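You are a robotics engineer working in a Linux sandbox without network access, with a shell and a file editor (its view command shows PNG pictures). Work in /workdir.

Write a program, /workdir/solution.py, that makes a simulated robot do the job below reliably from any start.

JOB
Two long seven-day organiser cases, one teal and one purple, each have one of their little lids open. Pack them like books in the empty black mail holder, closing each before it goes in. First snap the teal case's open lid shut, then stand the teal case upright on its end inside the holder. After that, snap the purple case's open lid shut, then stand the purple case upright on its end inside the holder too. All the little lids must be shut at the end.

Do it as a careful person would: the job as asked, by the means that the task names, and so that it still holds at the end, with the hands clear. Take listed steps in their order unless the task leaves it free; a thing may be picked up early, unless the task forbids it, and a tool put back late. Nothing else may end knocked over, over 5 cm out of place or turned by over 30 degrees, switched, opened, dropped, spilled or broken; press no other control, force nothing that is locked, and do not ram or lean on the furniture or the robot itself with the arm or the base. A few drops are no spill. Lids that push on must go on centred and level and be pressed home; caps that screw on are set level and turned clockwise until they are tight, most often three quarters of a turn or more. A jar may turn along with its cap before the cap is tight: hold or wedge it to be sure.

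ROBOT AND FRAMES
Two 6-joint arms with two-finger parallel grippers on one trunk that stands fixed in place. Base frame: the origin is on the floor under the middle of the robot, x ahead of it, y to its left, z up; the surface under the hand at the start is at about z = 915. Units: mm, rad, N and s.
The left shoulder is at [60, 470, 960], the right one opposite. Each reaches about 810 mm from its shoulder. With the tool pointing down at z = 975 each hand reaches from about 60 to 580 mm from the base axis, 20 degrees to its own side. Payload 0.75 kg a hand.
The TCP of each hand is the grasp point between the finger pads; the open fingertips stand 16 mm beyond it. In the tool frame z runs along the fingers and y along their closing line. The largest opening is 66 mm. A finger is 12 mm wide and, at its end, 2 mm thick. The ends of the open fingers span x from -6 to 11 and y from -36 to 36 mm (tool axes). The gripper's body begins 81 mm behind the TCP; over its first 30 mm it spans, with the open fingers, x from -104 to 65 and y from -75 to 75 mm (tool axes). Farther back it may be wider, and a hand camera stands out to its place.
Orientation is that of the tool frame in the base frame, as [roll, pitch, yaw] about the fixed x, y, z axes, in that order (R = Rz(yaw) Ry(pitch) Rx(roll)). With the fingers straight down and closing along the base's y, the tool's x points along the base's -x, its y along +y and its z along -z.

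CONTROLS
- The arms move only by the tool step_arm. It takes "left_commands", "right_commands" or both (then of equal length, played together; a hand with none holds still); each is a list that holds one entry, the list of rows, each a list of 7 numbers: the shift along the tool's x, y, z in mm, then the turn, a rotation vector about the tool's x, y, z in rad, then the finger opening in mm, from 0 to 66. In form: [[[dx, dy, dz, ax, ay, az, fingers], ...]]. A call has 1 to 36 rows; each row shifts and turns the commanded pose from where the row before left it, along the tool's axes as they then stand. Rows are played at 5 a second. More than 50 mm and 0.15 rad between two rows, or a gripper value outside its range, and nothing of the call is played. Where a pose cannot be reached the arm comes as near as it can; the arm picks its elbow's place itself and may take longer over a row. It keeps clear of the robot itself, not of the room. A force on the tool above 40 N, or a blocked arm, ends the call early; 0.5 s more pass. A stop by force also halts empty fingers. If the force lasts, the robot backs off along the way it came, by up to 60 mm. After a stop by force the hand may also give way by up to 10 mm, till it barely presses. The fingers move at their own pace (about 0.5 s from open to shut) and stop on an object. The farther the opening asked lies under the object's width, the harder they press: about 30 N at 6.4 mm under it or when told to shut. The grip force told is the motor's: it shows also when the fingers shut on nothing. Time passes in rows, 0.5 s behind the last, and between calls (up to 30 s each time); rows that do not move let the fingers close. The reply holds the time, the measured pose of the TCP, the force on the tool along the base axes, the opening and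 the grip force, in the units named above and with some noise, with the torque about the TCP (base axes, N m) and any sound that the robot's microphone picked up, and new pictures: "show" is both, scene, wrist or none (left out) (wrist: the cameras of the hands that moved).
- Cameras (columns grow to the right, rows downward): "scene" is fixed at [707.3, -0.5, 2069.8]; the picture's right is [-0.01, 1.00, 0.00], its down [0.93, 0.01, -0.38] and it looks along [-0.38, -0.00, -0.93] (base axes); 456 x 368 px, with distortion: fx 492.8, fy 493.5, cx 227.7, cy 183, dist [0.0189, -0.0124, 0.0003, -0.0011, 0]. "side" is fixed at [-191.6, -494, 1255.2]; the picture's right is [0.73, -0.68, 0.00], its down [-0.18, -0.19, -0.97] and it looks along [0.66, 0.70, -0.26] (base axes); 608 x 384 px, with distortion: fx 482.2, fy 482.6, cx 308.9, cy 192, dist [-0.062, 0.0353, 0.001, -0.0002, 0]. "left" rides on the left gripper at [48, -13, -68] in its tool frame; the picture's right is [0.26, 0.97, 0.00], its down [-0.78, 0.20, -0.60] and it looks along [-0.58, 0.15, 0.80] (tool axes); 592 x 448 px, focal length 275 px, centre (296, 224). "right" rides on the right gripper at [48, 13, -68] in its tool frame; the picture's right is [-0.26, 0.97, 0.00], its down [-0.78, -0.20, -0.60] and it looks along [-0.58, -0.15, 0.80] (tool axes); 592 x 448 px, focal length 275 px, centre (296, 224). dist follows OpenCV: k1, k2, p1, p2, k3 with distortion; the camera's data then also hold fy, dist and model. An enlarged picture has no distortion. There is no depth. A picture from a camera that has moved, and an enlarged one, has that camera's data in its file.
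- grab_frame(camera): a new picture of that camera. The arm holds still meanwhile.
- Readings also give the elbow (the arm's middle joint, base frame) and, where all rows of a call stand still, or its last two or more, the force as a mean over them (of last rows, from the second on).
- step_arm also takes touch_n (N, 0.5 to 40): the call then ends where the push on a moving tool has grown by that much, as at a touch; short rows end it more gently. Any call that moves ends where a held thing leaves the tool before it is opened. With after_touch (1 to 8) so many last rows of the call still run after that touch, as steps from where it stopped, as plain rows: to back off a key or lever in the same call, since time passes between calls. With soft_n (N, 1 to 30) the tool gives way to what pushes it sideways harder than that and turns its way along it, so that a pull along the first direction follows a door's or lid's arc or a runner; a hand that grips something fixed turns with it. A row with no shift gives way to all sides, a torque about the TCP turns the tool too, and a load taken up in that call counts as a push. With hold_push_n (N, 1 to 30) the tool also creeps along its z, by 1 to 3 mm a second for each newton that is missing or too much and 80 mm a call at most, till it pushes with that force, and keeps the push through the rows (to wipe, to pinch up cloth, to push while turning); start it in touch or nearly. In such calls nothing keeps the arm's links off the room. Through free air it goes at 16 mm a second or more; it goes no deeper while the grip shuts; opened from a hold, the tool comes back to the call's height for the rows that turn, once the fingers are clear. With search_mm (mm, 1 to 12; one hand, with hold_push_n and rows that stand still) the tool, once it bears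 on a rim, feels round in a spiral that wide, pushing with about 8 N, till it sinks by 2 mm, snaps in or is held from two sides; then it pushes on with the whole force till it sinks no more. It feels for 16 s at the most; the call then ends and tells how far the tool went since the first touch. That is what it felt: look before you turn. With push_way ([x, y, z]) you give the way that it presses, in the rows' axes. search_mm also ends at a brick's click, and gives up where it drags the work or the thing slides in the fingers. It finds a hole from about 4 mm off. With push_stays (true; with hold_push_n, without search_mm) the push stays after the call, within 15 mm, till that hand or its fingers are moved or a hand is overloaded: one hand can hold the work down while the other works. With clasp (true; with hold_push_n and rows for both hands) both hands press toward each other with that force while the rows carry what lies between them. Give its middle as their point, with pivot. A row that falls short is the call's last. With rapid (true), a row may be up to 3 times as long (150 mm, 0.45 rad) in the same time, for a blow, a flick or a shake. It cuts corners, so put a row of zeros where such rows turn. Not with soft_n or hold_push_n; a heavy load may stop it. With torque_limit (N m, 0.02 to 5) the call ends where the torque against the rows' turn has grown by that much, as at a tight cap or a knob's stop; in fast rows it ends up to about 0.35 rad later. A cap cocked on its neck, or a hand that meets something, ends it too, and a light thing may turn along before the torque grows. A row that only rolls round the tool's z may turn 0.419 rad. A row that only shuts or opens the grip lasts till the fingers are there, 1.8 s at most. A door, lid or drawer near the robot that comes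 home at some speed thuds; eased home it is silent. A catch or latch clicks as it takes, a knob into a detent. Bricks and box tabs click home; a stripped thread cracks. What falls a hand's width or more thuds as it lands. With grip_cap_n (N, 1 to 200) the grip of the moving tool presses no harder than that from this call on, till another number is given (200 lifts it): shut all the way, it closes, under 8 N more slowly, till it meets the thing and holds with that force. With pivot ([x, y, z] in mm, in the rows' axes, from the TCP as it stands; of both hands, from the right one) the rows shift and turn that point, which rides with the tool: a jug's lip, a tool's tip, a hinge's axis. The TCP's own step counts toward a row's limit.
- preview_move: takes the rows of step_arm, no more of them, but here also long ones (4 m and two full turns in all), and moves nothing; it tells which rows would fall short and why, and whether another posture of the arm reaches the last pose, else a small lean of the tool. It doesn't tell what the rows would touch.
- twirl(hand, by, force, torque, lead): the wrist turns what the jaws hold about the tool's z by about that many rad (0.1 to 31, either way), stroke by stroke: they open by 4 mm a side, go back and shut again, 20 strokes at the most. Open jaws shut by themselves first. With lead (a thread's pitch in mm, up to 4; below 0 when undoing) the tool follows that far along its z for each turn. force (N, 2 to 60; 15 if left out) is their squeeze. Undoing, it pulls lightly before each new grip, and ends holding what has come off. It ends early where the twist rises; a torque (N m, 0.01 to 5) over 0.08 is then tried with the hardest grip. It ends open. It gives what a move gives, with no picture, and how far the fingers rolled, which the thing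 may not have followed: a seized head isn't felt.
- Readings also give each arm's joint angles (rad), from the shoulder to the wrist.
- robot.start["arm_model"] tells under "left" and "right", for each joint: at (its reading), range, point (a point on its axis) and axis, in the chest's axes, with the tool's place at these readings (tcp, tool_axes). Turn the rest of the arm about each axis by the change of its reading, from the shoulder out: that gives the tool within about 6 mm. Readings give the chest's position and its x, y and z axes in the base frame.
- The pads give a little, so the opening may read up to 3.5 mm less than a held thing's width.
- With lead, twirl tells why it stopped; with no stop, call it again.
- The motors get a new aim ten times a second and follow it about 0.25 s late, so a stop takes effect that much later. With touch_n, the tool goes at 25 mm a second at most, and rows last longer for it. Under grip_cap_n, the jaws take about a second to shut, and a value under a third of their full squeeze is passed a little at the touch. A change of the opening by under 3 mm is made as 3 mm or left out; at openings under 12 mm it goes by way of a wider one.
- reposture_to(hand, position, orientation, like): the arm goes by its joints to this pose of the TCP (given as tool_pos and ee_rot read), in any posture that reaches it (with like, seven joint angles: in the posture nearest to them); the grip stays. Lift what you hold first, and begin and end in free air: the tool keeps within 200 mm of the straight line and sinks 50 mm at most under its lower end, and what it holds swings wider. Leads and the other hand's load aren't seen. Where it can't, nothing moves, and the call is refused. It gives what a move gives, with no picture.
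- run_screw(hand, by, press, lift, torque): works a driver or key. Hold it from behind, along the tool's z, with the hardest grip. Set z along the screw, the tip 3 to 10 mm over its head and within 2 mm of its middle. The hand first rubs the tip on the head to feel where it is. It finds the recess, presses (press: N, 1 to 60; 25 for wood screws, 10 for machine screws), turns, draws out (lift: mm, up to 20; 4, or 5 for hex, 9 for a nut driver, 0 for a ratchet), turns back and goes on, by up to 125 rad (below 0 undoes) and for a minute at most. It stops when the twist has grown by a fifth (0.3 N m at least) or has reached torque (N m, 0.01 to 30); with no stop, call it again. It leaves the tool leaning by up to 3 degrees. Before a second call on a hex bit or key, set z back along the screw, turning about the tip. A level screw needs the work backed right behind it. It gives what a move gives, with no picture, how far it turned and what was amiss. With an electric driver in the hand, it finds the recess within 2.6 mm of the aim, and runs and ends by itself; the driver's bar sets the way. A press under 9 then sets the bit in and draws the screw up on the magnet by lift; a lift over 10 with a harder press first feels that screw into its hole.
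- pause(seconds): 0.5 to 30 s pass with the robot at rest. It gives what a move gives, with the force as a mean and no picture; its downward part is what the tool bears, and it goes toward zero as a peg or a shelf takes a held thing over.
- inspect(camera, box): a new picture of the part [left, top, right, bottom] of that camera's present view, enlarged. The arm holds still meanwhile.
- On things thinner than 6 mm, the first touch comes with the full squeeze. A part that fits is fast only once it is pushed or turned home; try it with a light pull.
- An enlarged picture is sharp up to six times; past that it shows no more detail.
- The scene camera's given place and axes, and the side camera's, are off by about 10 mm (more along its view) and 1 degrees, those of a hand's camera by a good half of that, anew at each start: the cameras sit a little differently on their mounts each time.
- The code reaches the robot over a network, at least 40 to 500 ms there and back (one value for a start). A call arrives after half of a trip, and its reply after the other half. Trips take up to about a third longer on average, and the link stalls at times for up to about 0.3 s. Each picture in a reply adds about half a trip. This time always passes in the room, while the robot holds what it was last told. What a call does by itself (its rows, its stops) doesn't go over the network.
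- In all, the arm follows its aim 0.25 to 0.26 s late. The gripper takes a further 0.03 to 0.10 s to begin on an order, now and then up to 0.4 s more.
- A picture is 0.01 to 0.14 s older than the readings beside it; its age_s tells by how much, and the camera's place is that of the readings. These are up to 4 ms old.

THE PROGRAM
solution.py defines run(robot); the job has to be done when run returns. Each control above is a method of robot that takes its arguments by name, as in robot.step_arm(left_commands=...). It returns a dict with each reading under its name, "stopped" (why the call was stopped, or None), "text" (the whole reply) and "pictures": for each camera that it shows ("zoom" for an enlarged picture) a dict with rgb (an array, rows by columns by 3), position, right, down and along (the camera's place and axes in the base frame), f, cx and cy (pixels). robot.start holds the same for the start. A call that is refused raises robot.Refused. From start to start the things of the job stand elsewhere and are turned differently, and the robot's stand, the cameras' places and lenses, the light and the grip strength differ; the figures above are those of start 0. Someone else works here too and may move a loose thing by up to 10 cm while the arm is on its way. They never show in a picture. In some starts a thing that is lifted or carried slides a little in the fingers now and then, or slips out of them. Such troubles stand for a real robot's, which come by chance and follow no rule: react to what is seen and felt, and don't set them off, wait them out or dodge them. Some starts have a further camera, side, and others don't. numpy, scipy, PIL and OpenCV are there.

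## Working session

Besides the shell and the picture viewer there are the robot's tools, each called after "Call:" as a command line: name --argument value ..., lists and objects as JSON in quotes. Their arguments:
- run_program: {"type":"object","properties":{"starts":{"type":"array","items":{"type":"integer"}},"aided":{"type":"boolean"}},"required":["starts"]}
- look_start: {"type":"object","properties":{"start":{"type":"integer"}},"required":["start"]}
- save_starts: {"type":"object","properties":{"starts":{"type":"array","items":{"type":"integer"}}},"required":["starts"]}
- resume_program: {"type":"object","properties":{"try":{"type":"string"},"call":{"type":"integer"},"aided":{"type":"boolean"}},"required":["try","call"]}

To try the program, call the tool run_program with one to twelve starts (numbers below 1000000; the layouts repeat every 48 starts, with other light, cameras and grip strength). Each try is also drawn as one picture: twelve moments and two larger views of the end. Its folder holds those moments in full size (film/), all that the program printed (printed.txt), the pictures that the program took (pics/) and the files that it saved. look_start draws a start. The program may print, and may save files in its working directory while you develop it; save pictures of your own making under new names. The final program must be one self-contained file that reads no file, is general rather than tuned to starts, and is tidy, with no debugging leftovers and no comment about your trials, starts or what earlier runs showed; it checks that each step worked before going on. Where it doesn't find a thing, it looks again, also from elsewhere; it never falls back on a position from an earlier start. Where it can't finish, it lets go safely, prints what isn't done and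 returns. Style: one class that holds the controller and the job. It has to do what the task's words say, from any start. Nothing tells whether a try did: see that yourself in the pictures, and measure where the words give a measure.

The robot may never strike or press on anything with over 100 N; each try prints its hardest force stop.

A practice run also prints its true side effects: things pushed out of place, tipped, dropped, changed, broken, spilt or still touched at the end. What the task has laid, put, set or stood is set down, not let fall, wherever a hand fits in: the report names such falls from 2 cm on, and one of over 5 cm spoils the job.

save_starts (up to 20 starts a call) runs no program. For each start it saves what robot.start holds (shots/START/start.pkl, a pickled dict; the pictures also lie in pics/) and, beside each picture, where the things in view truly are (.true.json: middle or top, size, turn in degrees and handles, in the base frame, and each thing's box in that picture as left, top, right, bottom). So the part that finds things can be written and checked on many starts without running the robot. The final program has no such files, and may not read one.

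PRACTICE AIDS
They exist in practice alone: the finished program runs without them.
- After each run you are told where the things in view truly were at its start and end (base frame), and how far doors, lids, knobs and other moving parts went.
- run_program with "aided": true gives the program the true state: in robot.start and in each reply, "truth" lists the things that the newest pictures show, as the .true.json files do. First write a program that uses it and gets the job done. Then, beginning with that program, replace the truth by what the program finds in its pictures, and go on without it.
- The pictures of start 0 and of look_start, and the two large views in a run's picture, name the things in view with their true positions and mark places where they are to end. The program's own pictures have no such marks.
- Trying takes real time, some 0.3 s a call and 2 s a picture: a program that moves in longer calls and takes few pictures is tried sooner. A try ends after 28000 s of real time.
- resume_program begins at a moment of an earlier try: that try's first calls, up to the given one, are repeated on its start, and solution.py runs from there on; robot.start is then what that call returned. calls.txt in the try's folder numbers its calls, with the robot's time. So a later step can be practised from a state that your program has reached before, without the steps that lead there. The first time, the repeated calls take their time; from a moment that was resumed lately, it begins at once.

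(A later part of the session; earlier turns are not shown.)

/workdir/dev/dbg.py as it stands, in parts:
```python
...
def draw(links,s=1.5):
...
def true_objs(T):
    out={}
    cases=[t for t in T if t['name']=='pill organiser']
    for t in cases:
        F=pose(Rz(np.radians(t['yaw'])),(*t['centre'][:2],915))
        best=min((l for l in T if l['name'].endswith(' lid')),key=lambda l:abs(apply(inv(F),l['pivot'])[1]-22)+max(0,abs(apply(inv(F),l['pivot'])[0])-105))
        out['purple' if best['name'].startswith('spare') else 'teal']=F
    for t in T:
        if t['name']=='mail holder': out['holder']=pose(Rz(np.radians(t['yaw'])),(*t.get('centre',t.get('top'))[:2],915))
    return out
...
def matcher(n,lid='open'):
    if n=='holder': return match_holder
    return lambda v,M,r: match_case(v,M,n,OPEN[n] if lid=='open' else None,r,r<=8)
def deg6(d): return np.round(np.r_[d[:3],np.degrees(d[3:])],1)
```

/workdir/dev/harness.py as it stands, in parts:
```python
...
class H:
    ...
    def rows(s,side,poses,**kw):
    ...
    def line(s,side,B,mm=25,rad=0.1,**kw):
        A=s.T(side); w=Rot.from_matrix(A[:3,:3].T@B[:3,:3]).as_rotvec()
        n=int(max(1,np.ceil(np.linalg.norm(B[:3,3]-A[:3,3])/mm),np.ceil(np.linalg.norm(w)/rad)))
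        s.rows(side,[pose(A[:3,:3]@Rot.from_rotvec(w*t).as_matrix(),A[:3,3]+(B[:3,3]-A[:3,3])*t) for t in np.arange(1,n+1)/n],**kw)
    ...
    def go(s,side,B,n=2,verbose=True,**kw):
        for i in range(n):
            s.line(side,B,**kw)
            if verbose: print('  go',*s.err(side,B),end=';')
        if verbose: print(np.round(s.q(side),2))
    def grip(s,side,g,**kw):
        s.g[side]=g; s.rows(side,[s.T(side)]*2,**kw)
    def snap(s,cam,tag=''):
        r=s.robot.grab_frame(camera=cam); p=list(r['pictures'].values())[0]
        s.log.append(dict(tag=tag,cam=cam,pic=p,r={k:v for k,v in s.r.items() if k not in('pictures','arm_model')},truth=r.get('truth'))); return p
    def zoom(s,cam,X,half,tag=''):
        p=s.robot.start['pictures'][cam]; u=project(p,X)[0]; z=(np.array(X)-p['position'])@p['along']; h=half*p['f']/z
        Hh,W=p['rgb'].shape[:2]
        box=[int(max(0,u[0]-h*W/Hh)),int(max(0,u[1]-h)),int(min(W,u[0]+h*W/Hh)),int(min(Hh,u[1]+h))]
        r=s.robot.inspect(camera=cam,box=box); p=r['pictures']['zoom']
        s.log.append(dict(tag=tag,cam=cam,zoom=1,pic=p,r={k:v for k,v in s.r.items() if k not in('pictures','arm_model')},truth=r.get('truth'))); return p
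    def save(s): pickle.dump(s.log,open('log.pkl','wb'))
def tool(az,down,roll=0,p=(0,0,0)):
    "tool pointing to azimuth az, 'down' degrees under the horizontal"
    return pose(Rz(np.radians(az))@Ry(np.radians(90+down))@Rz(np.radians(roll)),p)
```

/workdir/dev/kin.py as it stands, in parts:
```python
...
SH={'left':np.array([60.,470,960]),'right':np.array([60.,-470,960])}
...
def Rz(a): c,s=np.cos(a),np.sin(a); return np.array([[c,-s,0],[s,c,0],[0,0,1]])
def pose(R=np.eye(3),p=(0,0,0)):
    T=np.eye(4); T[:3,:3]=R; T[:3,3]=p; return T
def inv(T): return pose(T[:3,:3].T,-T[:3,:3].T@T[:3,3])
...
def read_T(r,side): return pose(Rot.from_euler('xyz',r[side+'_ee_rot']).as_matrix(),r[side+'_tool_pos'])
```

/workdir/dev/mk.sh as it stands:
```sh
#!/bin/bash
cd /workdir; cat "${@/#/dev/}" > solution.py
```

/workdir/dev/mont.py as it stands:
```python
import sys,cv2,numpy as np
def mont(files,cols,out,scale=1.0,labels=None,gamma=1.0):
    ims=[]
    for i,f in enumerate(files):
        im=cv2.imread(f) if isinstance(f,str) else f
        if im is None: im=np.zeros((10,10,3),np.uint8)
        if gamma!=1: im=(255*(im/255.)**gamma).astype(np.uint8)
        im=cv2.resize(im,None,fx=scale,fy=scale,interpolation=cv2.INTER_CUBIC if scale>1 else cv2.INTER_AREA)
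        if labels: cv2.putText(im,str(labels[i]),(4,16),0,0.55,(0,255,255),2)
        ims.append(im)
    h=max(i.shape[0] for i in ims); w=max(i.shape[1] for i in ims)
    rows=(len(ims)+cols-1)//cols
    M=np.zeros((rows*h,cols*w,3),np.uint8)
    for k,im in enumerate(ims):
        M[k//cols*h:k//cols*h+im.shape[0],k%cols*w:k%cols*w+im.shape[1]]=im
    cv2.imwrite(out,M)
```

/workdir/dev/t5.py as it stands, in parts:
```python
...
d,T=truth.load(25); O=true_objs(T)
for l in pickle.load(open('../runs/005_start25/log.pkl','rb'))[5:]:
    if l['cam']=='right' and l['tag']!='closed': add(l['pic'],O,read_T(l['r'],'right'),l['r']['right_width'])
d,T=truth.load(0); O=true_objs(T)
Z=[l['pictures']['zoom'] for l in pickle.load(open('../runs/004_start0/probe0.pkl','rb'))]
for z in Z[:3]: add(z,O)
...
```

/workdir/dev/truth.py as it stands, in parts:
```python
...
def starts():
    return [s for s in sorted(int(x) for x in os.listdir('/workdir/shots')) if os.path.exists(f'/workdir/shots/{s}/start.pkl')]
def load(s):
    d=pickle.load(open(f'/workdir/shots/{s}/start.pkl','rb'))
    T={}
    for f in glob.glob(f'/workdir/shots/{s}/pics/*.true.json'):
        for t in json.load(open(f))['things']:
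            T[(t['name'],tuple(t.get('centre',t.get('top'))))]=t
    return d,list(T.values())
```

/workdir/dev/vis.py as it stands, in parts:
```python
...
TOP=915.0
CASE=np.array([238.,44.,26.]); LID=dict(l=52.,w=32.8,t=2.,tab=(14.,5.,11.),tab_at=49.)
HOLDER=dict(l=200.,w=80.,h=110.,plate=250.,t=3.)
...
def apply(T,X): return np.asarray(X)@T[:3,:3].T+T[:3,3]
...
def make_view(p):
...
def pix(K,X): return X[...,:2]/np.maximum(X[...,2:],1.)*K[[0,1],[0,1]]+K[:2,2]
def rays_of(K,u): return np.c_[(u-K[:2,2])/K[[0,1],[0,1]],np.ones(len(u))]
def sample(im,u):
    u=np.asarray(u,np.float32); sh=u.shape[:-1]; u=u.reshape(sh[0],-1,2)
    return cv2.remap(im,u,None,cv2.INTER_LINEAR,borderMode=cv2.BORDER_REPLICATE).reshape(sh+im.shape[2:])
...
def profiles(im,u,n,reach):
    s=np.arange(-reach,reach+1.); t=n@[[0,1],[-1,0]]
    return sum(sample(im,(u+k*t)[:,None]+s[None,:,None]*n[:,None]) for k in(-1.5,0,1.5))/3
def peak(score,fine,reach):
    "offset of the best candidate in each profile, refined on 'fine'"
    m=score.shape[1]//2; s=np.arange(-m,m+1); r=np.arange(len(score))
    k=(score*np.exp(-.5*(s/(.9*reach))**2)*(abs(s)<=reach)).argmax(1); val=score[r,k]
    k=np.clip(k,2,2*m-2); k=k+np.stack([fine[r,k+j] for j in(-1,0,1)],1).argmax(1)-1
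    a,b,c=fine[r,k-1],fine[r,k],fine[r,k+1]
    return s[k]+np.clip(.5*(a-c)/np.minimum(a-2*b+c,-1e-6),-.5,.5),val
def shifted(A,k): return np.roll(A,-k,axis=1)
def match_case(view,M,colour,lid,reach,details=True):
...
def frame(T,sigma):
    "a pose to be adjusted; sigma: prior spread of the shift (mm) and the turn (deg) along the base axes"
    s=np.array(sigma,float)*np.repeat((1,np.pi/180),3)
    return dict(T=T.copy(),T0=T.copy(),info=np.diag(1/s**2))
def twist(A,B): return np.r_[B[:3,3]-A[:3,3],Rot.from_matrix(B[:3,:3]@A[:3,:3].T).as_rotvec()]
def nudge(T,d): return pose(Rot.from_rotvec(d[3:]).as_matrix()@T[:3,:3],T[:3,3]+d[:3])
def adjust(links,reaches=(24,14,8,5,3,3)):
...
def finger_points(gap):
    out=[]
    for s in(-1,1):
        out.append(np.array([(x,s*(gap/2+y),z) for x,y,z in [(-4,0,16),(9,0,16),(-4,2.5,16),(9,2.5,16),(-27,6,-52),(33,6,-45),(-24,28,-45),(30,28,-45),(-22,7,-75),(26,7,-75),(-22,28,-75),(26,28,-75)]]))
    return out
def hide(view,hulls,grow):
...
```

View /workdir/dev/m1.png

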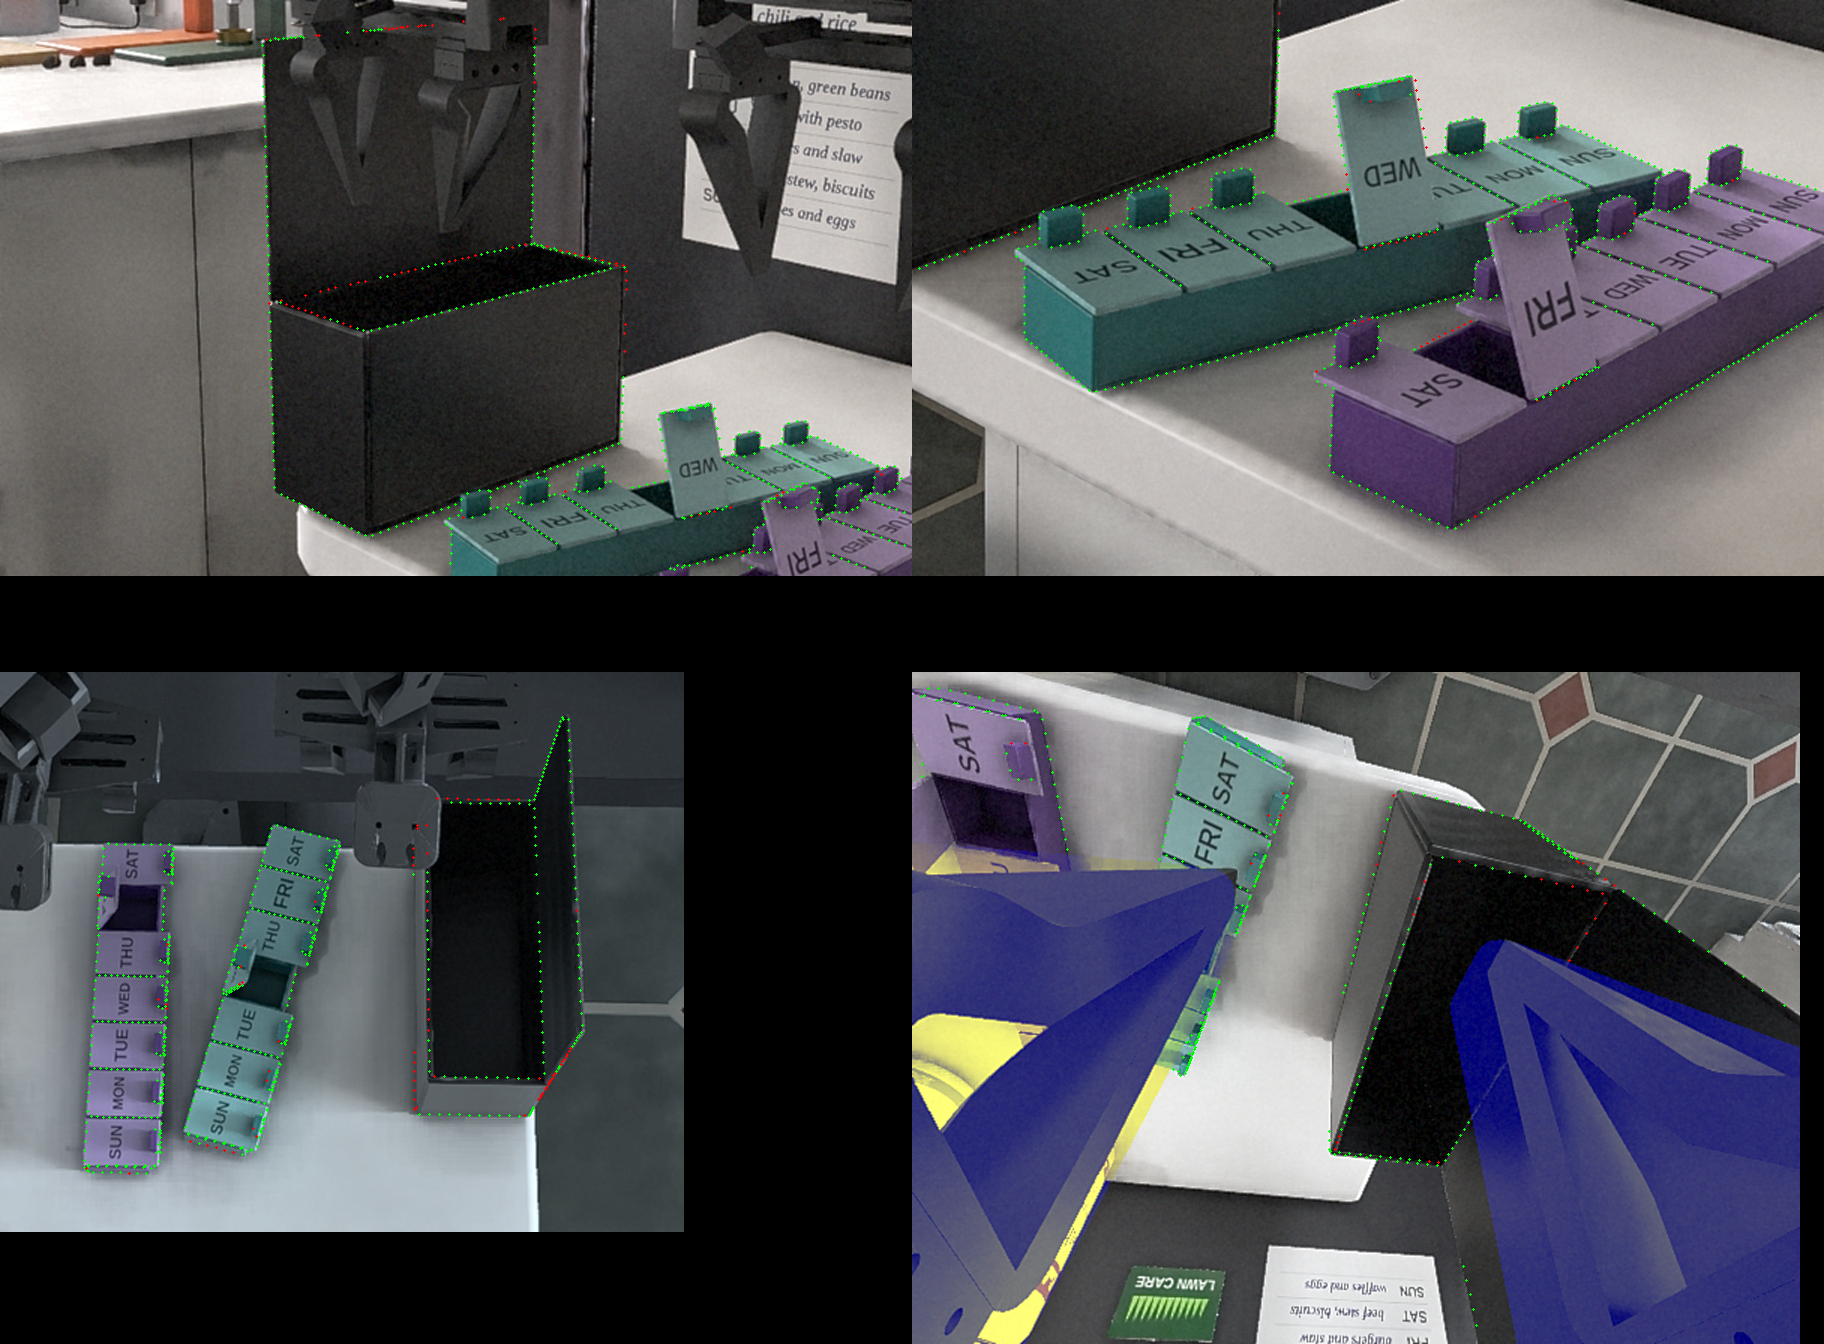

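View /workdir/dev/m2.png

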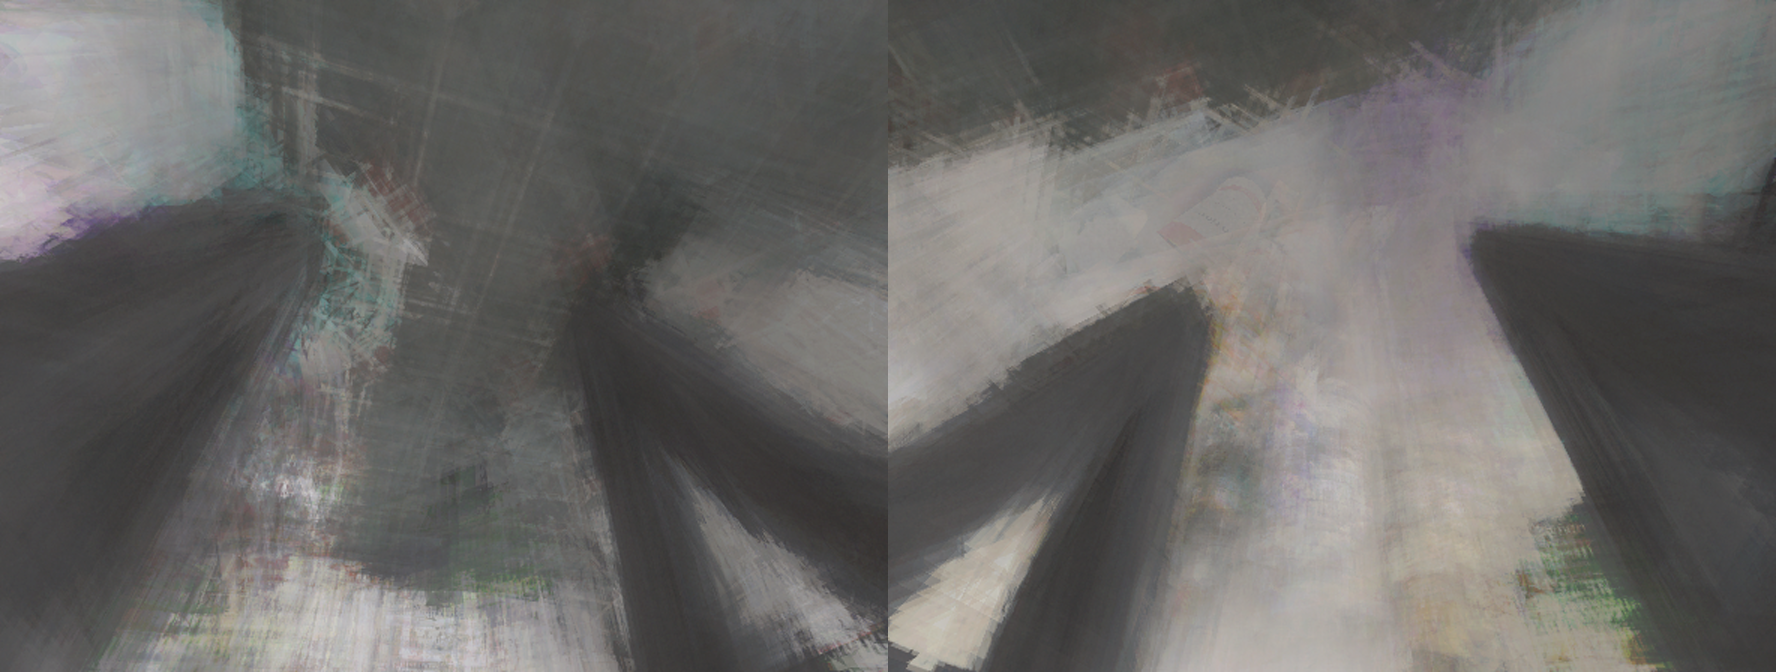

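```bash
cd /workdir; sed -i 's/tab_at=49\.)/tab_at=49.3)/' dev/vis.py
```

```text
(no output)
```

```bash
cd /workdir/dev; cat >> vis.py <<'E'
FINGER=np.array([(22,24,-30),(10,2.5,16),(10,0,16),(-4.5,0,16),(-20,4,-30)],float)
def finger_lines(gap):
    "points along the outline of both fingers: outer edge, tip, inner edge"
    P,D,S=[],[],[]
    for s in(-1,1):
        V=(FINGER+(0,gap/2,0))*(1,s,1)
        for k,(a,b,n,t0,t1) in enumerate([(0,1,20,.25,.96),(2,3,6,.25,.8),(3,4,20,.04,.9)]):
            if k and gap<20: continue
            t=np.linspace(t0,t1,n)[:,None]; P.append(V[a]+t*(V[b]-V[a])); D.append(np.tile((V[b]-V[a])/np.linalg.norm(V[b]-V[a]),(n,1))); S.append(np.c_[np.full(n,s),np.full(n,a),t])
    return np.vstack(P),np.vstack(D),np.vstack(S)
def match_fingers(view,M,gap,reach):
    P,D,S=finger_lines(gap); K=view['K']; h,w=view['im'].shape[:2]
    u=pix(K,apply(M,P)); t=pix(K,apply(M,P+.1*D))-u; n=(t/np.linalg.norm(t,axis=1,keepdims=True))@[[0,1],[-1,0]]
    inside=pix(K,apply(M,np.c_[np.zeros(len(P)),S[:,0]*(gap/2+8),np.full(len(P),-20)]))
    n[((inside-u)*n).sum(1)>0]*=-1
    ok=(u>8).all(1)&(u<(w-9,h-9)).all(1); P,u,n,S=P[ok],u[ok],n[ok],S[ok]
    G=profiles(view['im'],u,n,reach+5).max(2); Y=np.log(G+25)
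    rise=np.maximum(shifted(Y,1)+shifted(Y,2)-shifted(Y,-1)-shifted(Y,-2),0)/2*np.clip((115-shifted(G,-3))/30,0,1)
    off,val=peak(rise,shifted(G,1)-shifted(G,-1),reach); ok=val>.3
    return dict(P=P[ok],n=n[ok],u=(u+off[:,None]*n)[ok],tried=len(P),S=S[ok])
E
cat > t7.py <<'E'
from dbg import *; import truth, dbg
from scipy.optimize import least_squares
items=[]
for s in truth.starts():
    d,_=truth.load(s)
    for side in SH: items.append((s,side,make_view(d['pictures'][side]),read_T(d,side),d[side+'_width']))
L=pickle.load(open('../runs/005_start25/log.pkl','rb'))
extra=[(make_view(l['pic']),l['r']['right_width']) for l in L if l['cam']=='right']
def fit():
    out=[]
    for s,side,v,Tt,w in items:
        cam=frame(inv(Tt)@v['T'],[3]*3+[.6]*3); obj=frame(np.eye(4),[.01]*6)
        vs=[(v,w)]+(extra if (s,side)==(25,'right') else [])
        ls=[dict(view=v,cam=cam,mount=np.eye(4),obj=obj,match=lambda v,M,r,w=w:match_fingers(v,M,w,r),w=w,side=side,s=s) for v,w in vs]
        adjust(ls,(30,20,10,5,3))
        if ls[0]['good']>40: out.append(ls)
    return out
idx=[(0,0),(0,1),(1,0),(1,1),(2,0),(2,1),(2,2),(3,0),(3,1),(3,2),(4,0),(4,1)]
F0=FINGER.copy()
for it in range(3):
    R=fit(); print(len(R),np.mean([l[0]['share'] for l in R]),np.mean([l[0]['rms'] for l in R]))
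    def res(x):
        F=F0.copy()
        for k,(i,j) in enumerate(idx): F[i,j]+=x[k]
        o=[x[:12]/np.array([5,5,3,2,3,.5,.3,3,.5,.3,5,5])]
        for k,ls in enumerate(R):
            dx=x[12+6*k:18+6*k]; C=nudge(ls[0]['cam']['T0'],dx*np.repeat((1,np.pi/180),3)); o.append(dx/np.repeat((3,.6),3))
            for l in ls:
                m=l['m']; S=m['S']; a=S[:,1].astype(int); P=(F[a]+S[:,2:]*(F[a+1]-F[a])+(0,l['w']/2,0)); P[:,1]*=S[:,0]
                r=((m['u']-pix(l['view']['K'],apply(inv(C),P)))*m['n']).sum(1); o.append(r*(abs(l['r'])<2.5))
        return np.concatenate(o)
    x0=np.r_[[FINGER[i,j]-F0[i,j] for i,j in idx],np.concatenate([np.r_[(t:=twist(ls[0]['cam']['T0'],ls[0]['cam']['T']))[:3],np.degrees(t[3:])] for ls in R])]
    x=least_squares(res,x0,max_nfev=4).x
    for k,(i,j) in enumerate(idx): FINGER[i,j]=F0[i,j]+x[k]
    print(np.round(FINGER,1).tolist()); X=x[12:].reshape(-1,6); print(X.mean(0).round(1),X.std(0).round(1))
R=fit(); mont([draw(ls[:1],1) for ls in R[:5]]+[draw(ls[5:6],1) for ls in R if len(ls)>1],3,'m1.png',.9)
for ls in R:
    if ls[0]['s']==25: print(ls[0]['side'],deg6(twist(ls[0]['cam']['T0'],ls[0]['cam']['T'])))
E
time python3 t7.py
```

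```text
17 0.4968030690537084 0.3843634306679604
[[19.9, 21.1, -30.0], [9.9, 2.9, 16.0], [9.8, 0.1, 15.9], [-5.6, 0.2, 16.0], [-21.3, 4.4, -30.0]]
[ 0.2 -0.2  0.8 -0.1  0.  -0. ] [1.7 2.8 2.4 0.3 0.2 0.6]
40 0.5834239130434783 0.2859689060072673
[[19.1, 19.2, -30.0], [9.1, 1.5, 16.0], [10.0, 0.1, 15.9], [-7.1, 0.5, 15.9], [-22.2, 4.4, -30.0]]
[ 0.1 -0.2  0.6 -0.1  0.  -0. ] [2.5 2.4 1.8 0.3 0.3 0.5]
45 0.5978260869565217 0.2443344628615283
[[18.3, 20.0, -30.0], [8.5, 1.7, 16.0], [10.2, 0.1, 16.1], [-7.3, 0.6, 15.8], [-22.5, 4.6, -30.0]]
[ 0.1 -0.1  0.5 -0.   0.  -0. ] [2.4 2.5 2.  0.3 0.3 0.5]
left [ 1.4 -2.7  5.6  0.5  0.1 -0.1]
real	0m13.581s
user	0m14.762s
sys	0m0.776s
```

View /workdir/dev/m1.png

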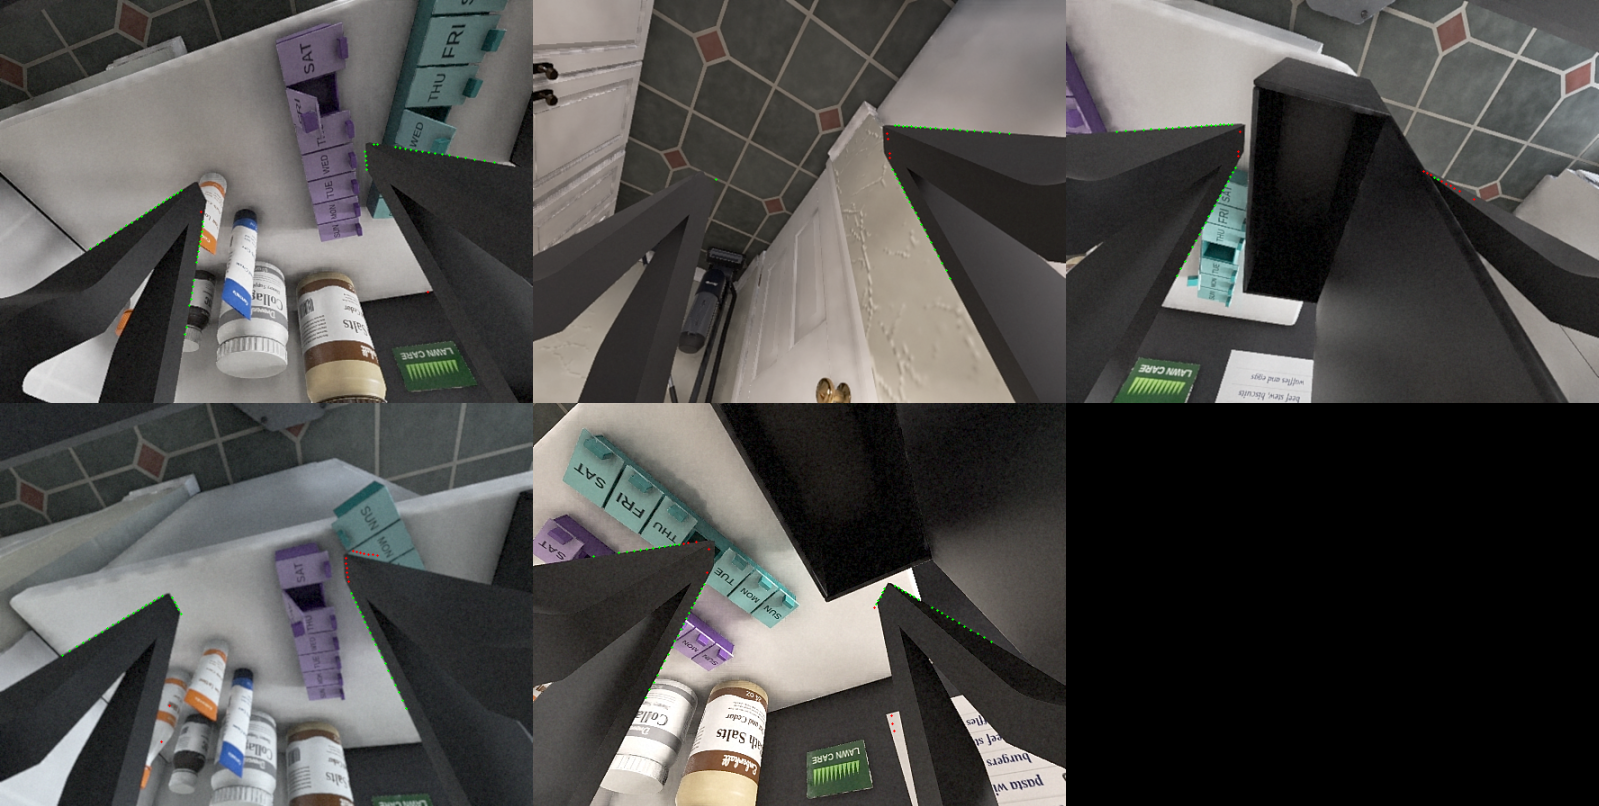

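```bash
cd /workdir/dev; cat >> vis.py <<'E'
def coarse_mount(shots,mount):
    "the shift of the camera that lays the finger outlines on the strongest dark-to-bright steps"
    g=np.arange(-9,9.1,1.); grid=np.stack(np.meshgrid(g,g,g),-1).reshape(-1,3); grid=grid[np.linalg.norm(grid,axis=1)<11]
    score=-(grid**2).sum(1)*.02
    for view,gap in shots:
        P,D,S=finger_lines(gap); K=view['K']; M=inv(mount); h,w=view['im'].shape[:2]
        u=pix(K,apply(M,P)); t=pix(K,apply(M,P+.1*D))-u; n=(t/np.linalg.norm(t,axis=1,keepdims=True))@[[0,1],[-1,0]]
        inside=pix(K,apply(M,np.c_[np.zeros(len(P)),S[:,0]*(gap/2+8),np.full(len(P),-20)]))
        n[((inside-u)*n).sum(1)>0]*=-1
        U=pix(K,apply(M,P)[None]-(grid@M[:3,:3].T)[:,None]); Y=np.log(view['im'].max(2)+25)
        score=score+np.clip(sample(Y,U+3*n)-sample(Y,U-3*n),-.5,.7).sum(1)
    return nudge(mount,np.r_[grid[score.argmax()],0,0,0])
E
python3 - <<'E'
s=open('t7.py').read()
s=s.replace("        adjust(ls,(30,20,10,5,3))","        cam['T']=coarse_mount(vs,cam['T']); adjust(ls,(8,5,3))").replace("range(3):","range(5):").replace("F0=FINGER.copy()","FINGER[:]=[[18.3, 20.0, -30.0], [8.5, 1.7, 16.0], [10.2, 0.1, 16.1], [-7.3, 0.6, 15.8], [-22.5, 4.6, -30.0]]\nF0=FINGER.copy()").replace("[5,5,3,2,3,.5,.3,3,.5,.3,5,5]","[5,5,3,2,3,2,1,3,2,1,5,5]").replace("['good']>40","['good']>50")
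open('t7.py','w').write(s)
E
time python3 t7.py
```

```text
37 0.6888954171562868 0.28665447150934475
[[17.7, 19.3, -30.0], [7.6, 1.6, 16.0], [10.1, -0.1, 15.5], [-6.7, 0.4, 14.8], [-21.4, 4.2, -30.0]]
[ 0.   0.2  0.5 -0.1  0.  -0. ] [3.2 3.  3.1 0.3 0.3 0.6]
38 0.6982265446224255 0.2533442383426683
[[17.3, 19.8, -30.0], [7.3, 2.0, 16.0], [10.4, 0.3, 15.6], [-6.1, 0.4, 14.5], [-20.9, 4.2, -30.0]]
[-0.   0.1  0.5 -0.1  0.  -0.1] [2.9 3.2 3.4 0.3 0.3 0.5]
38 0.7188215102974829 0.25470480515681
[[17.5, 19.3, -30.0], [7.4, 1.8, 16.0], [10.8, -0.0, 15.4], [-5.4, 0.2, 14.7], [-20.1, 4.0, -30.0]]
[-0.1 -0.2  0.5 -0.1  0.  -0.1] [3.1 3.2 3.9 0.3 0.3 0.4]
39 0.7109810479375694 0.25352912915952086
[[17.9, 18.5, -30.0], [7.8, 0.7, 16.0], [10.5, -0.8, 14.8], [-4.1, -0.1, 15.7], [-19.3, 3.8, -30.0]]
[-0.1 -0.2  0.5 -0.   0.  -0.1] [3.2 2.8 4.  0.3 0.3 0.5]
45 0.7094202898550726 0.325328720309371
[[18.1, 17.9, -30.0], [8.1, 0.0, 16.0], [8.6, -1.3, 14.9], [-2.0, -1.1, 15.7], [-17.4, 2.9, -30.0]]
[-0.1 -0.2  0.4 -0.   0.   0. ] [3.1 2.7 4.2 0.3 0.3 0.4]
real	0m56.222s
user	0m57.878s
sys	0m4.791s
```

View /workdir/dev/m1.png

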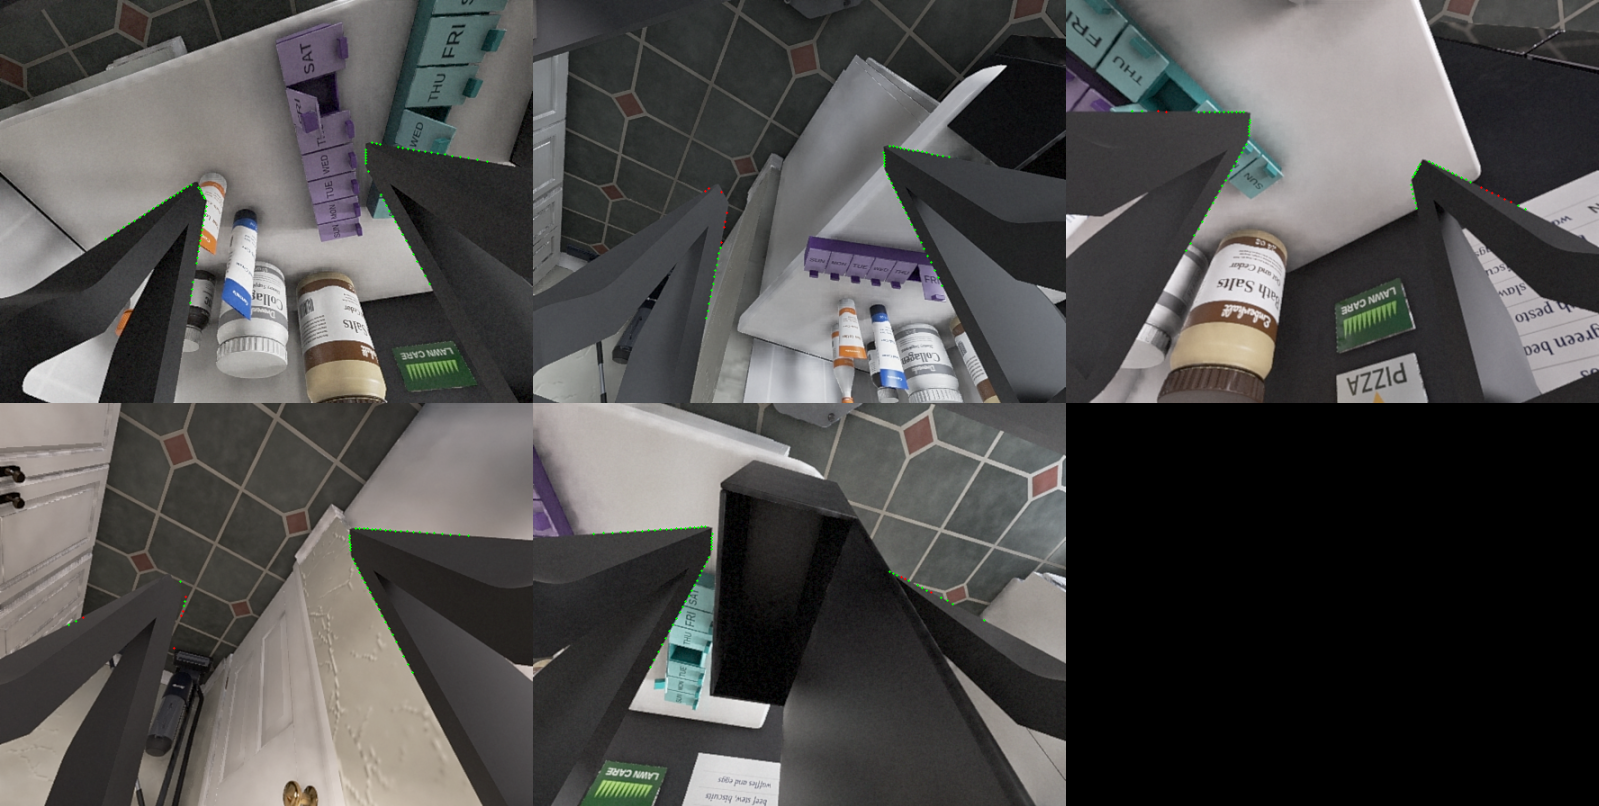

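```bash
cd /workdir/dev; cat > t8.py <<'E'
from dbg import *; import truth
seen={}
for s in truth.starts():
    d,T=truth.load(s)
    try: O=true_objs(T)
    except: continue
    if 'holder' not in O or s==3: continue
    for t in T:
        if 'lid' in t['name'] or t['name'] in('pill organiser','mail holder'): continue
        seen.setdefault(t['name'],set()).add((tuple(np.round(apply(inv(O['holder']),t['centre'])[:2]/3)*3),tuple(t['size'])))
for k,v in seen.items(): print(k,[(list(map(int,a)),list(map(int,b))) for a,b in v])
cams={}; ims=[]
for s,c in [(5,'scene'),(0,'scene'),(18,'side'),(7,'side'),(12,'scene'),(1,'side')]:
    d,T=truth.load(s); O=true_objs(T); v=make_view(d['pictures'][c]); cam=frame(v['T'],[8]*3+[.7]*3)
    ls=[dict(view=v,cam=cam,mount=np.eye(4),obj=frame(O[n],[.5,.5,.1,.05,.05,.3]),match=matcher(n)) for n in O]; adjust(ls,(14,8,5,3,3))
    cams[s,c]=(inv(O['holder'])@cam['T'],v['K'],v['rgb']); print(s,c,deg6(twist(cam['T0'],cam['T'])),[int(l['good']) for l in ls])
    im=(255*(v['rgb'][...,::-1]/255.)**1.3).astype(np.uint8).copy()
    for x in range(0,608,50): cv2.line(im,(x,0),(x,400),(0,200,255),1) if 0 else None; cv2.putText(im,str(x),(x,375 if c=='side' else 360),0,.35,(0,0,255))
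    ims.append(im)
pickle.dump(cams,open('cams.pkl','wb')); mont(ims,3,'m1.png',1)
E
python3 t8.py
```

```text
sun lotion tube [([30, -384], [48, 34, 100])]
hand cream tube [([96, -366], [48, 34, 135])]
supper plan note [([378, 39], [200, 270, 0]), ([381, 39], [200, 270, 0])]
pizza magnet [([378, -156], [90, 55, 4])]
lawn magnet [([378, -150], [95, 60, 4])]
melon magnet [([378, -6], [55, 30, 4]), ([378, -3], [55, 30, 4])]
bath salts jar [([288, -285], [100, 100, 190])]
leaf magnet [([375, 39], [38, 60, 9])]
plumber magnet [([378, -159], [93, 60, 4])]
craft glue bottle [([81, -471], [40, 40, 150])]
supplement bottle [([204, -486], [54, 54, 110])]
powder jar [([231, -396], [100, 100, 135])]
5 scene [ 4.   1.9  5.   0.1 -0.7 -0.2] [223, 216, 153]
0 scene [ 1.   5.   4.7 -0.2 -0.4  0.4] [234, 216, 155]
18 side [ 2.7  0.3 -5.2 -0.8 -0.  -0.2] [172, 229, 198]
7 side [-1.2 -1.4  1.7  0.2 -0.3 -0.1] [163, 195, 175]
12 scene [-1.5 -0.3 10.5 -0.   0.1 -0.1] [248, 238, 113]
1 side [-1.1 -4.8  2.9  0.3 -0.3  0.2] [264, 213, 179]
```

View /workdir/dev/m1.png

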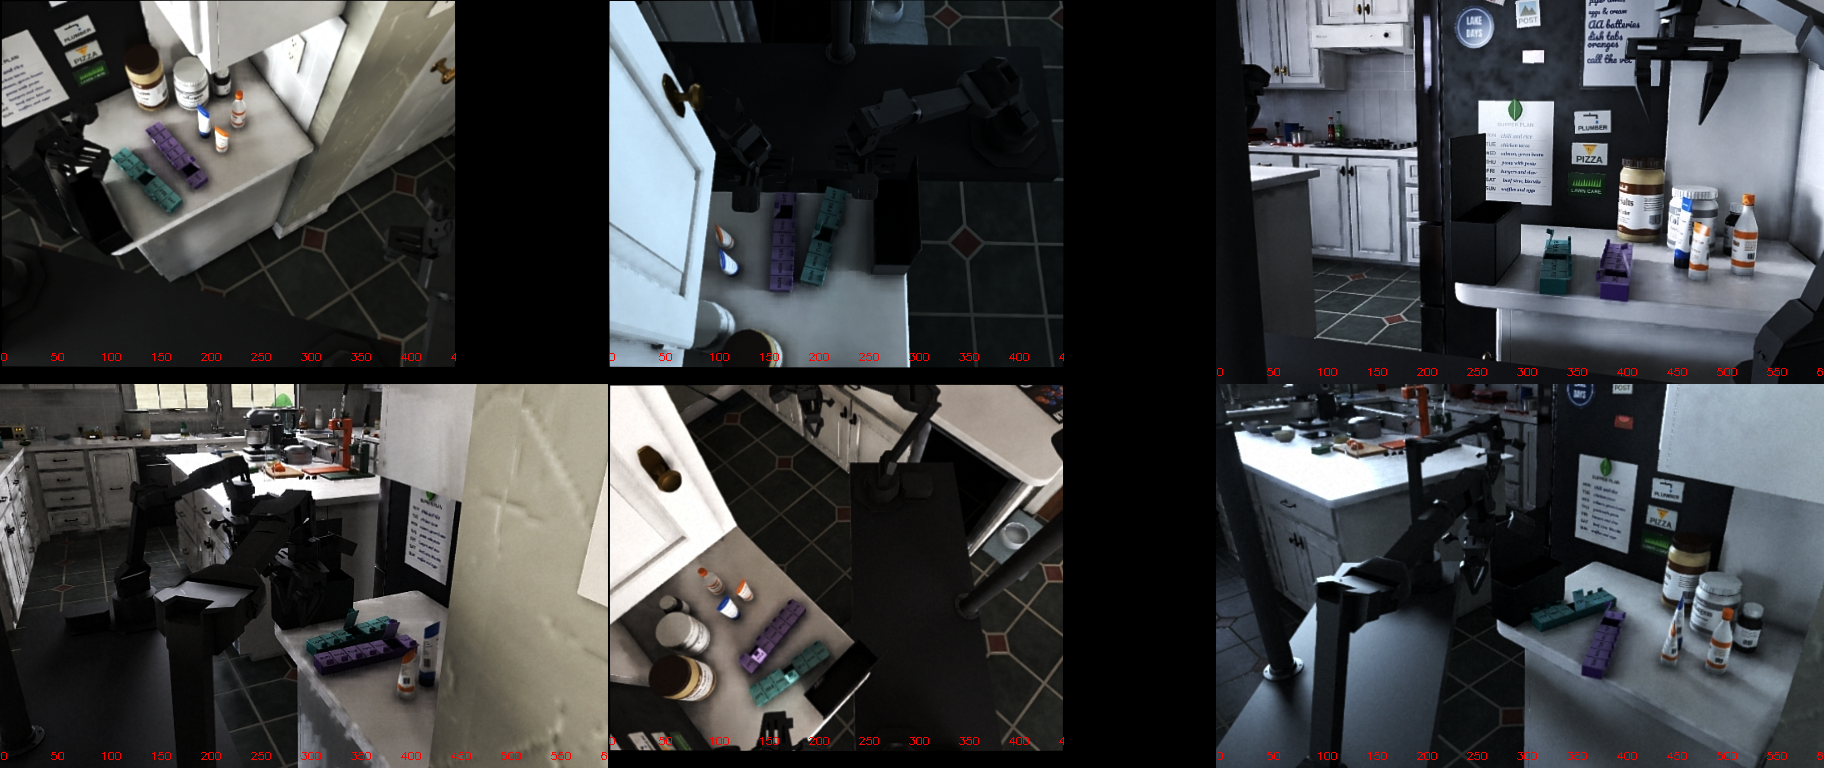

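```bash
cd /workdir/dev; cat > t9.py <<'E'
from dbg import *
cams=pickle.load(open('cams.pkl','rb'))
def ray(k,u):
    T,K,_=cams[k]; d=T[:3,:3]@rays_of(K,np.array([u],float))[0]; return T[:3,3],d/np.linalg.norm(d)
def tri(obs):
    A=np.zeros((3,3)); b=np.zeros(3)
    for k,u in obs:
        o,d=ray(k,u); P=np.eye(3)-np.outer(d,d); A+=P; b+=P@o
    X=np.linalg.solve(A,b); return X.round(),[round(np.linalg.norm(np.cross(X-ray(k,u)[0],ray(k,u)[1]))) for k,u in obs]
def onz(k,u,z=0):
    o,d=ray(k,u); return (o+d*(z-o[2])/d[2]).round()
print('cabinet near bottom corner',tri([((5,'scene'),(213,72)),((0,'scene'),(107,152)),((7,'side'),(381,93)),((1,'side'),(441,88)),((12,'scene'),(129,143))]))
print('cabinet far bottom corner',[onz((0,'scene'),(74,350),z) for z in(440,460)])
print('counter corners',onz((5,'scene'),(314,147)),onz((7,'side'),(275,248)),onz((7,'side'),(416,207)),onz((1,'side'),(282,242)),onz((1,'side'),(377,178)),onz((1,'side'),(567,340)))
print('robot table',tri([((0,'scene'),(450,181)),((0,'scene'),(450,181))]) if 0 else [onz((0,'scene'),(450,181),z)+(375,120,915) for z in(-30,-55,-80)])
E
python3 t9.py
```

```text
cabinet near bottom corner (array([ -23., -330.,  425.]), [11, 12, 2, 4, 6])
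cabinet far bottom corner [array([ 297., -331.,  440.]), array([ 298., -325.,  460.])]
counter corners [-104. -626.   -0.] [-118.  -40.    0.] [353.  31.   0.] [-120.   -5.    0.] [346.  37.   0.] [   8. -635.    0.]
robot table [array([220., 573., 885.]), array([210., 585., 860.]), array([200., 597., 835.])]
```

```bash
cd /workdir
sed -i 's/^FINGER=.*/FINGER=np.array([(18.1,17.9,-30),(8.1,0.5,16),(8.6,-1,15.5),(-2.5,-1,15.7),(-17.4,2.9,-30)],float)/' dev/vis.py
cat > dev/harness2.py <<'E'
def true_objs(T):
    out={}
    for t in [t for t in T if t['name']=='pill organiser']:
        F=pose(Rz(np.radians(t['yaw'])),(*t['centre'][:2],915))
        L=[l for l in T if l['name'].endswith(' lid')]
        if not L: continue
        best=min(L,key=lambda l:abs(apply(inv(F),l['pivot'])[1]-22)+max(0,abs(apply(inv(F),l['pivot'])[0])-105))
        out['purple' if best['name'].startswith('spare') else 'teal']=F
    for t in T:
        if t['name']=='mail holder': out['holder']=pose(Rz(np.radians(t['yaw'])),(*t.get('centre',t.get('top'))[:2],915))
    return out
def deg6(d): return np.round(np.r_[d[:3],np.degrees(d[3:])],1)
np.set_printoptions(suppress=True,linewidth=170)
class H2(H):
    def __init__(s,robot):
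        super().__init__(robot); s.O=true_objs(s.truth); s.lid={'teal':3,'purple':5}; s.E=np.eye(4)
    def matcher(s,n):
        if n=='holder': return match_holder
        return lambda v,M,r: match_case(v,M,n,s.lid[n],r,r<=8)
    def calib(s,a):
        shots=[]
        for g in (66,40,0):
            s.grip(a,g); v=make_view(s.snap(a,'calib')); shots.append((v,s.r[a+'_width']))
        m0=inv(s.T(a))@v['T']; cam=frame(m0,[3]*3+[.4]*3); cam['T']=coarse_mount(shots,m0); obj=frame(np.eye(4),[.01]*6)
        ls=[dict(view=v,cam=cam,mount=np.eye(4),obj=obj,match=lambda v,M,r,w=w:match_fingers(v,M,w,r)) for v,w in shots]
        adjust(ls,(8,5,3)); s.mount=cam['T']; print('mount',deg6(twist(m0,s.mount)),[round(l['share'],2) for l in ls])
    def look(s,a,tag='look',names=None):
        v=make_view(s.snap(a,tag)); Tt=s.T(a)
        hide(v,[apply(inv(s.mount),X) for X in finger_points(s.r[a+'_width'])],8)
        cam=frame(s.E@Tt,[6]*3+[3]*3)
        ls=[dict(view=v,cam=cam,mount=s.mount,obj=frame(s.O[n],[.5,.5,.1,.05,.05,.3]),match=s.matcher(n)) for n in (names or s.O)]
        adjust(ls,(30,20,14,8,8,5,3,3)); s.E=cam['T']@inv(Tt)
        print(' look',deg6(twist(Tt,cam['T'])),[(int(l['good']),round(float(l['share']),2)) for l in ls]); return cam['T']
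    def tgo(s,a,B,**kw): s.go(a,inv(s.E)@B,**kw)
    def tell(s,a,tag=''):
        T=s.E@s.T(a); tr=s.truth or []
        extra=[l for l in s.r['text'].split('\n') if not any(l.startswith(k) for k in('clock','left_','right_','chest','left joints','right joints'))]
        print(tag,'in case',np.round(apply(inv(s.O['teal']),T[:3,3]+16*T[:3,2]),1),'F',s.r[a+'_ft_force'],'w',s.r[a+'_width'],s.r[a+'_grip_force'],extra,[(t['name'][:9],t['now']) for t in tr if 'lid' in t['name'] and abs(t['now'])>.05])
E
cat > dev/exp2.py <<'E'
def run(robot):
    h=H2(robot); a='right'; C=h.O['teal']
    try:
        h.go(a,tool(0,90,0,(340,-200,1100)),n=1,verbose=False)
        h.go(a,tool(0,75,0,(400,-150,1060)),verbose=False); h.calib(a); h.look(a)
        def tip(y,z,x=0): return C@tool(0,90,0,(x,y,z+16))@pose(p=(-3,0,0))
        h.tgo(a,tip(42,100),verbose=False); h.look(a)
        h.tgo(a,tip(42,62),verbose=False); h.look(a); h.tell(a,'behind')
        for y,z in [(15,60),(0,56),(-8,48),(-13,39),(-14,32)]:
            h.tgo(a,tip(y,z),n=1,mm=5,verbose=False,show='wrist'); h.tell(a,'arc')
        for i in range(7):
            h.rows(a,[h.T(a)@pose(p=(0,0,2.5))],show='wrist'); h.tell(a,'press')
            if 'click' in h.r['text']: break
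        h.zoom('side',C[:3,3],100,'pressed')
        h.tgo(a,tip(-14,90),n=1,verbose=False); h.lid['teal']=None; h.look(a); h.grip(a,66)
        for x in (60,100):
            G=C@tool(0,90,0,(x,-4,21))@pose(p=(-3,0,0))
            h.tgo(a,G@pose(p=(0,0,-45)),verbose=False); h.look(a); h.tgo(a,G@pose(p=(0,0,-45)),n=1,verbose=False); h.tgo(a,G,n=2,mm=10,verbose=False); h.tell(a,'at grasp')
            h.grip(a,0,show='wrist'); h.tell(a,'gripped'); T0=h.T(a)
            h.go(a,T0@pose(p=(0,0,-60)),n=1,mm=8,verbose=False,show='both'); h.tell(a,'lifted'); print([t for t in h.truth if t['name']=='pill organiser'])
            h.r=robot.pause(seconds=5); h.zoom('side',C[:3,3]+(0,0,60),130,'lifted'); h.snap(a,'lifted'); print([t for t in h.log[-2]['truth'] if t['name']=='pill organiser'])
            if x==100:
                for g in (12,6,3):
                    h.grip(a,0,grip_cap_n=g); h.r=robot.pause(seconds=2); h.tell(a,f'cap{g}'); h.zoom('side',C[:3,3]+(0,0,60),130,f'cap{g}'); print([t for t in h.log[-1]['truth'] if t['name']=='pill organiser'])
            h.go(a,T0,n=1,mm=8,verbose=False); h.grip(a,66); h.go(a,T0@pose(p=(0,0,-50)),n=1,verbose=False)
    finally: h.save()
E
dev/mk.sh kin.py vis.py harness.py harness2.py exp2.py
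```

```text
(no output)
```

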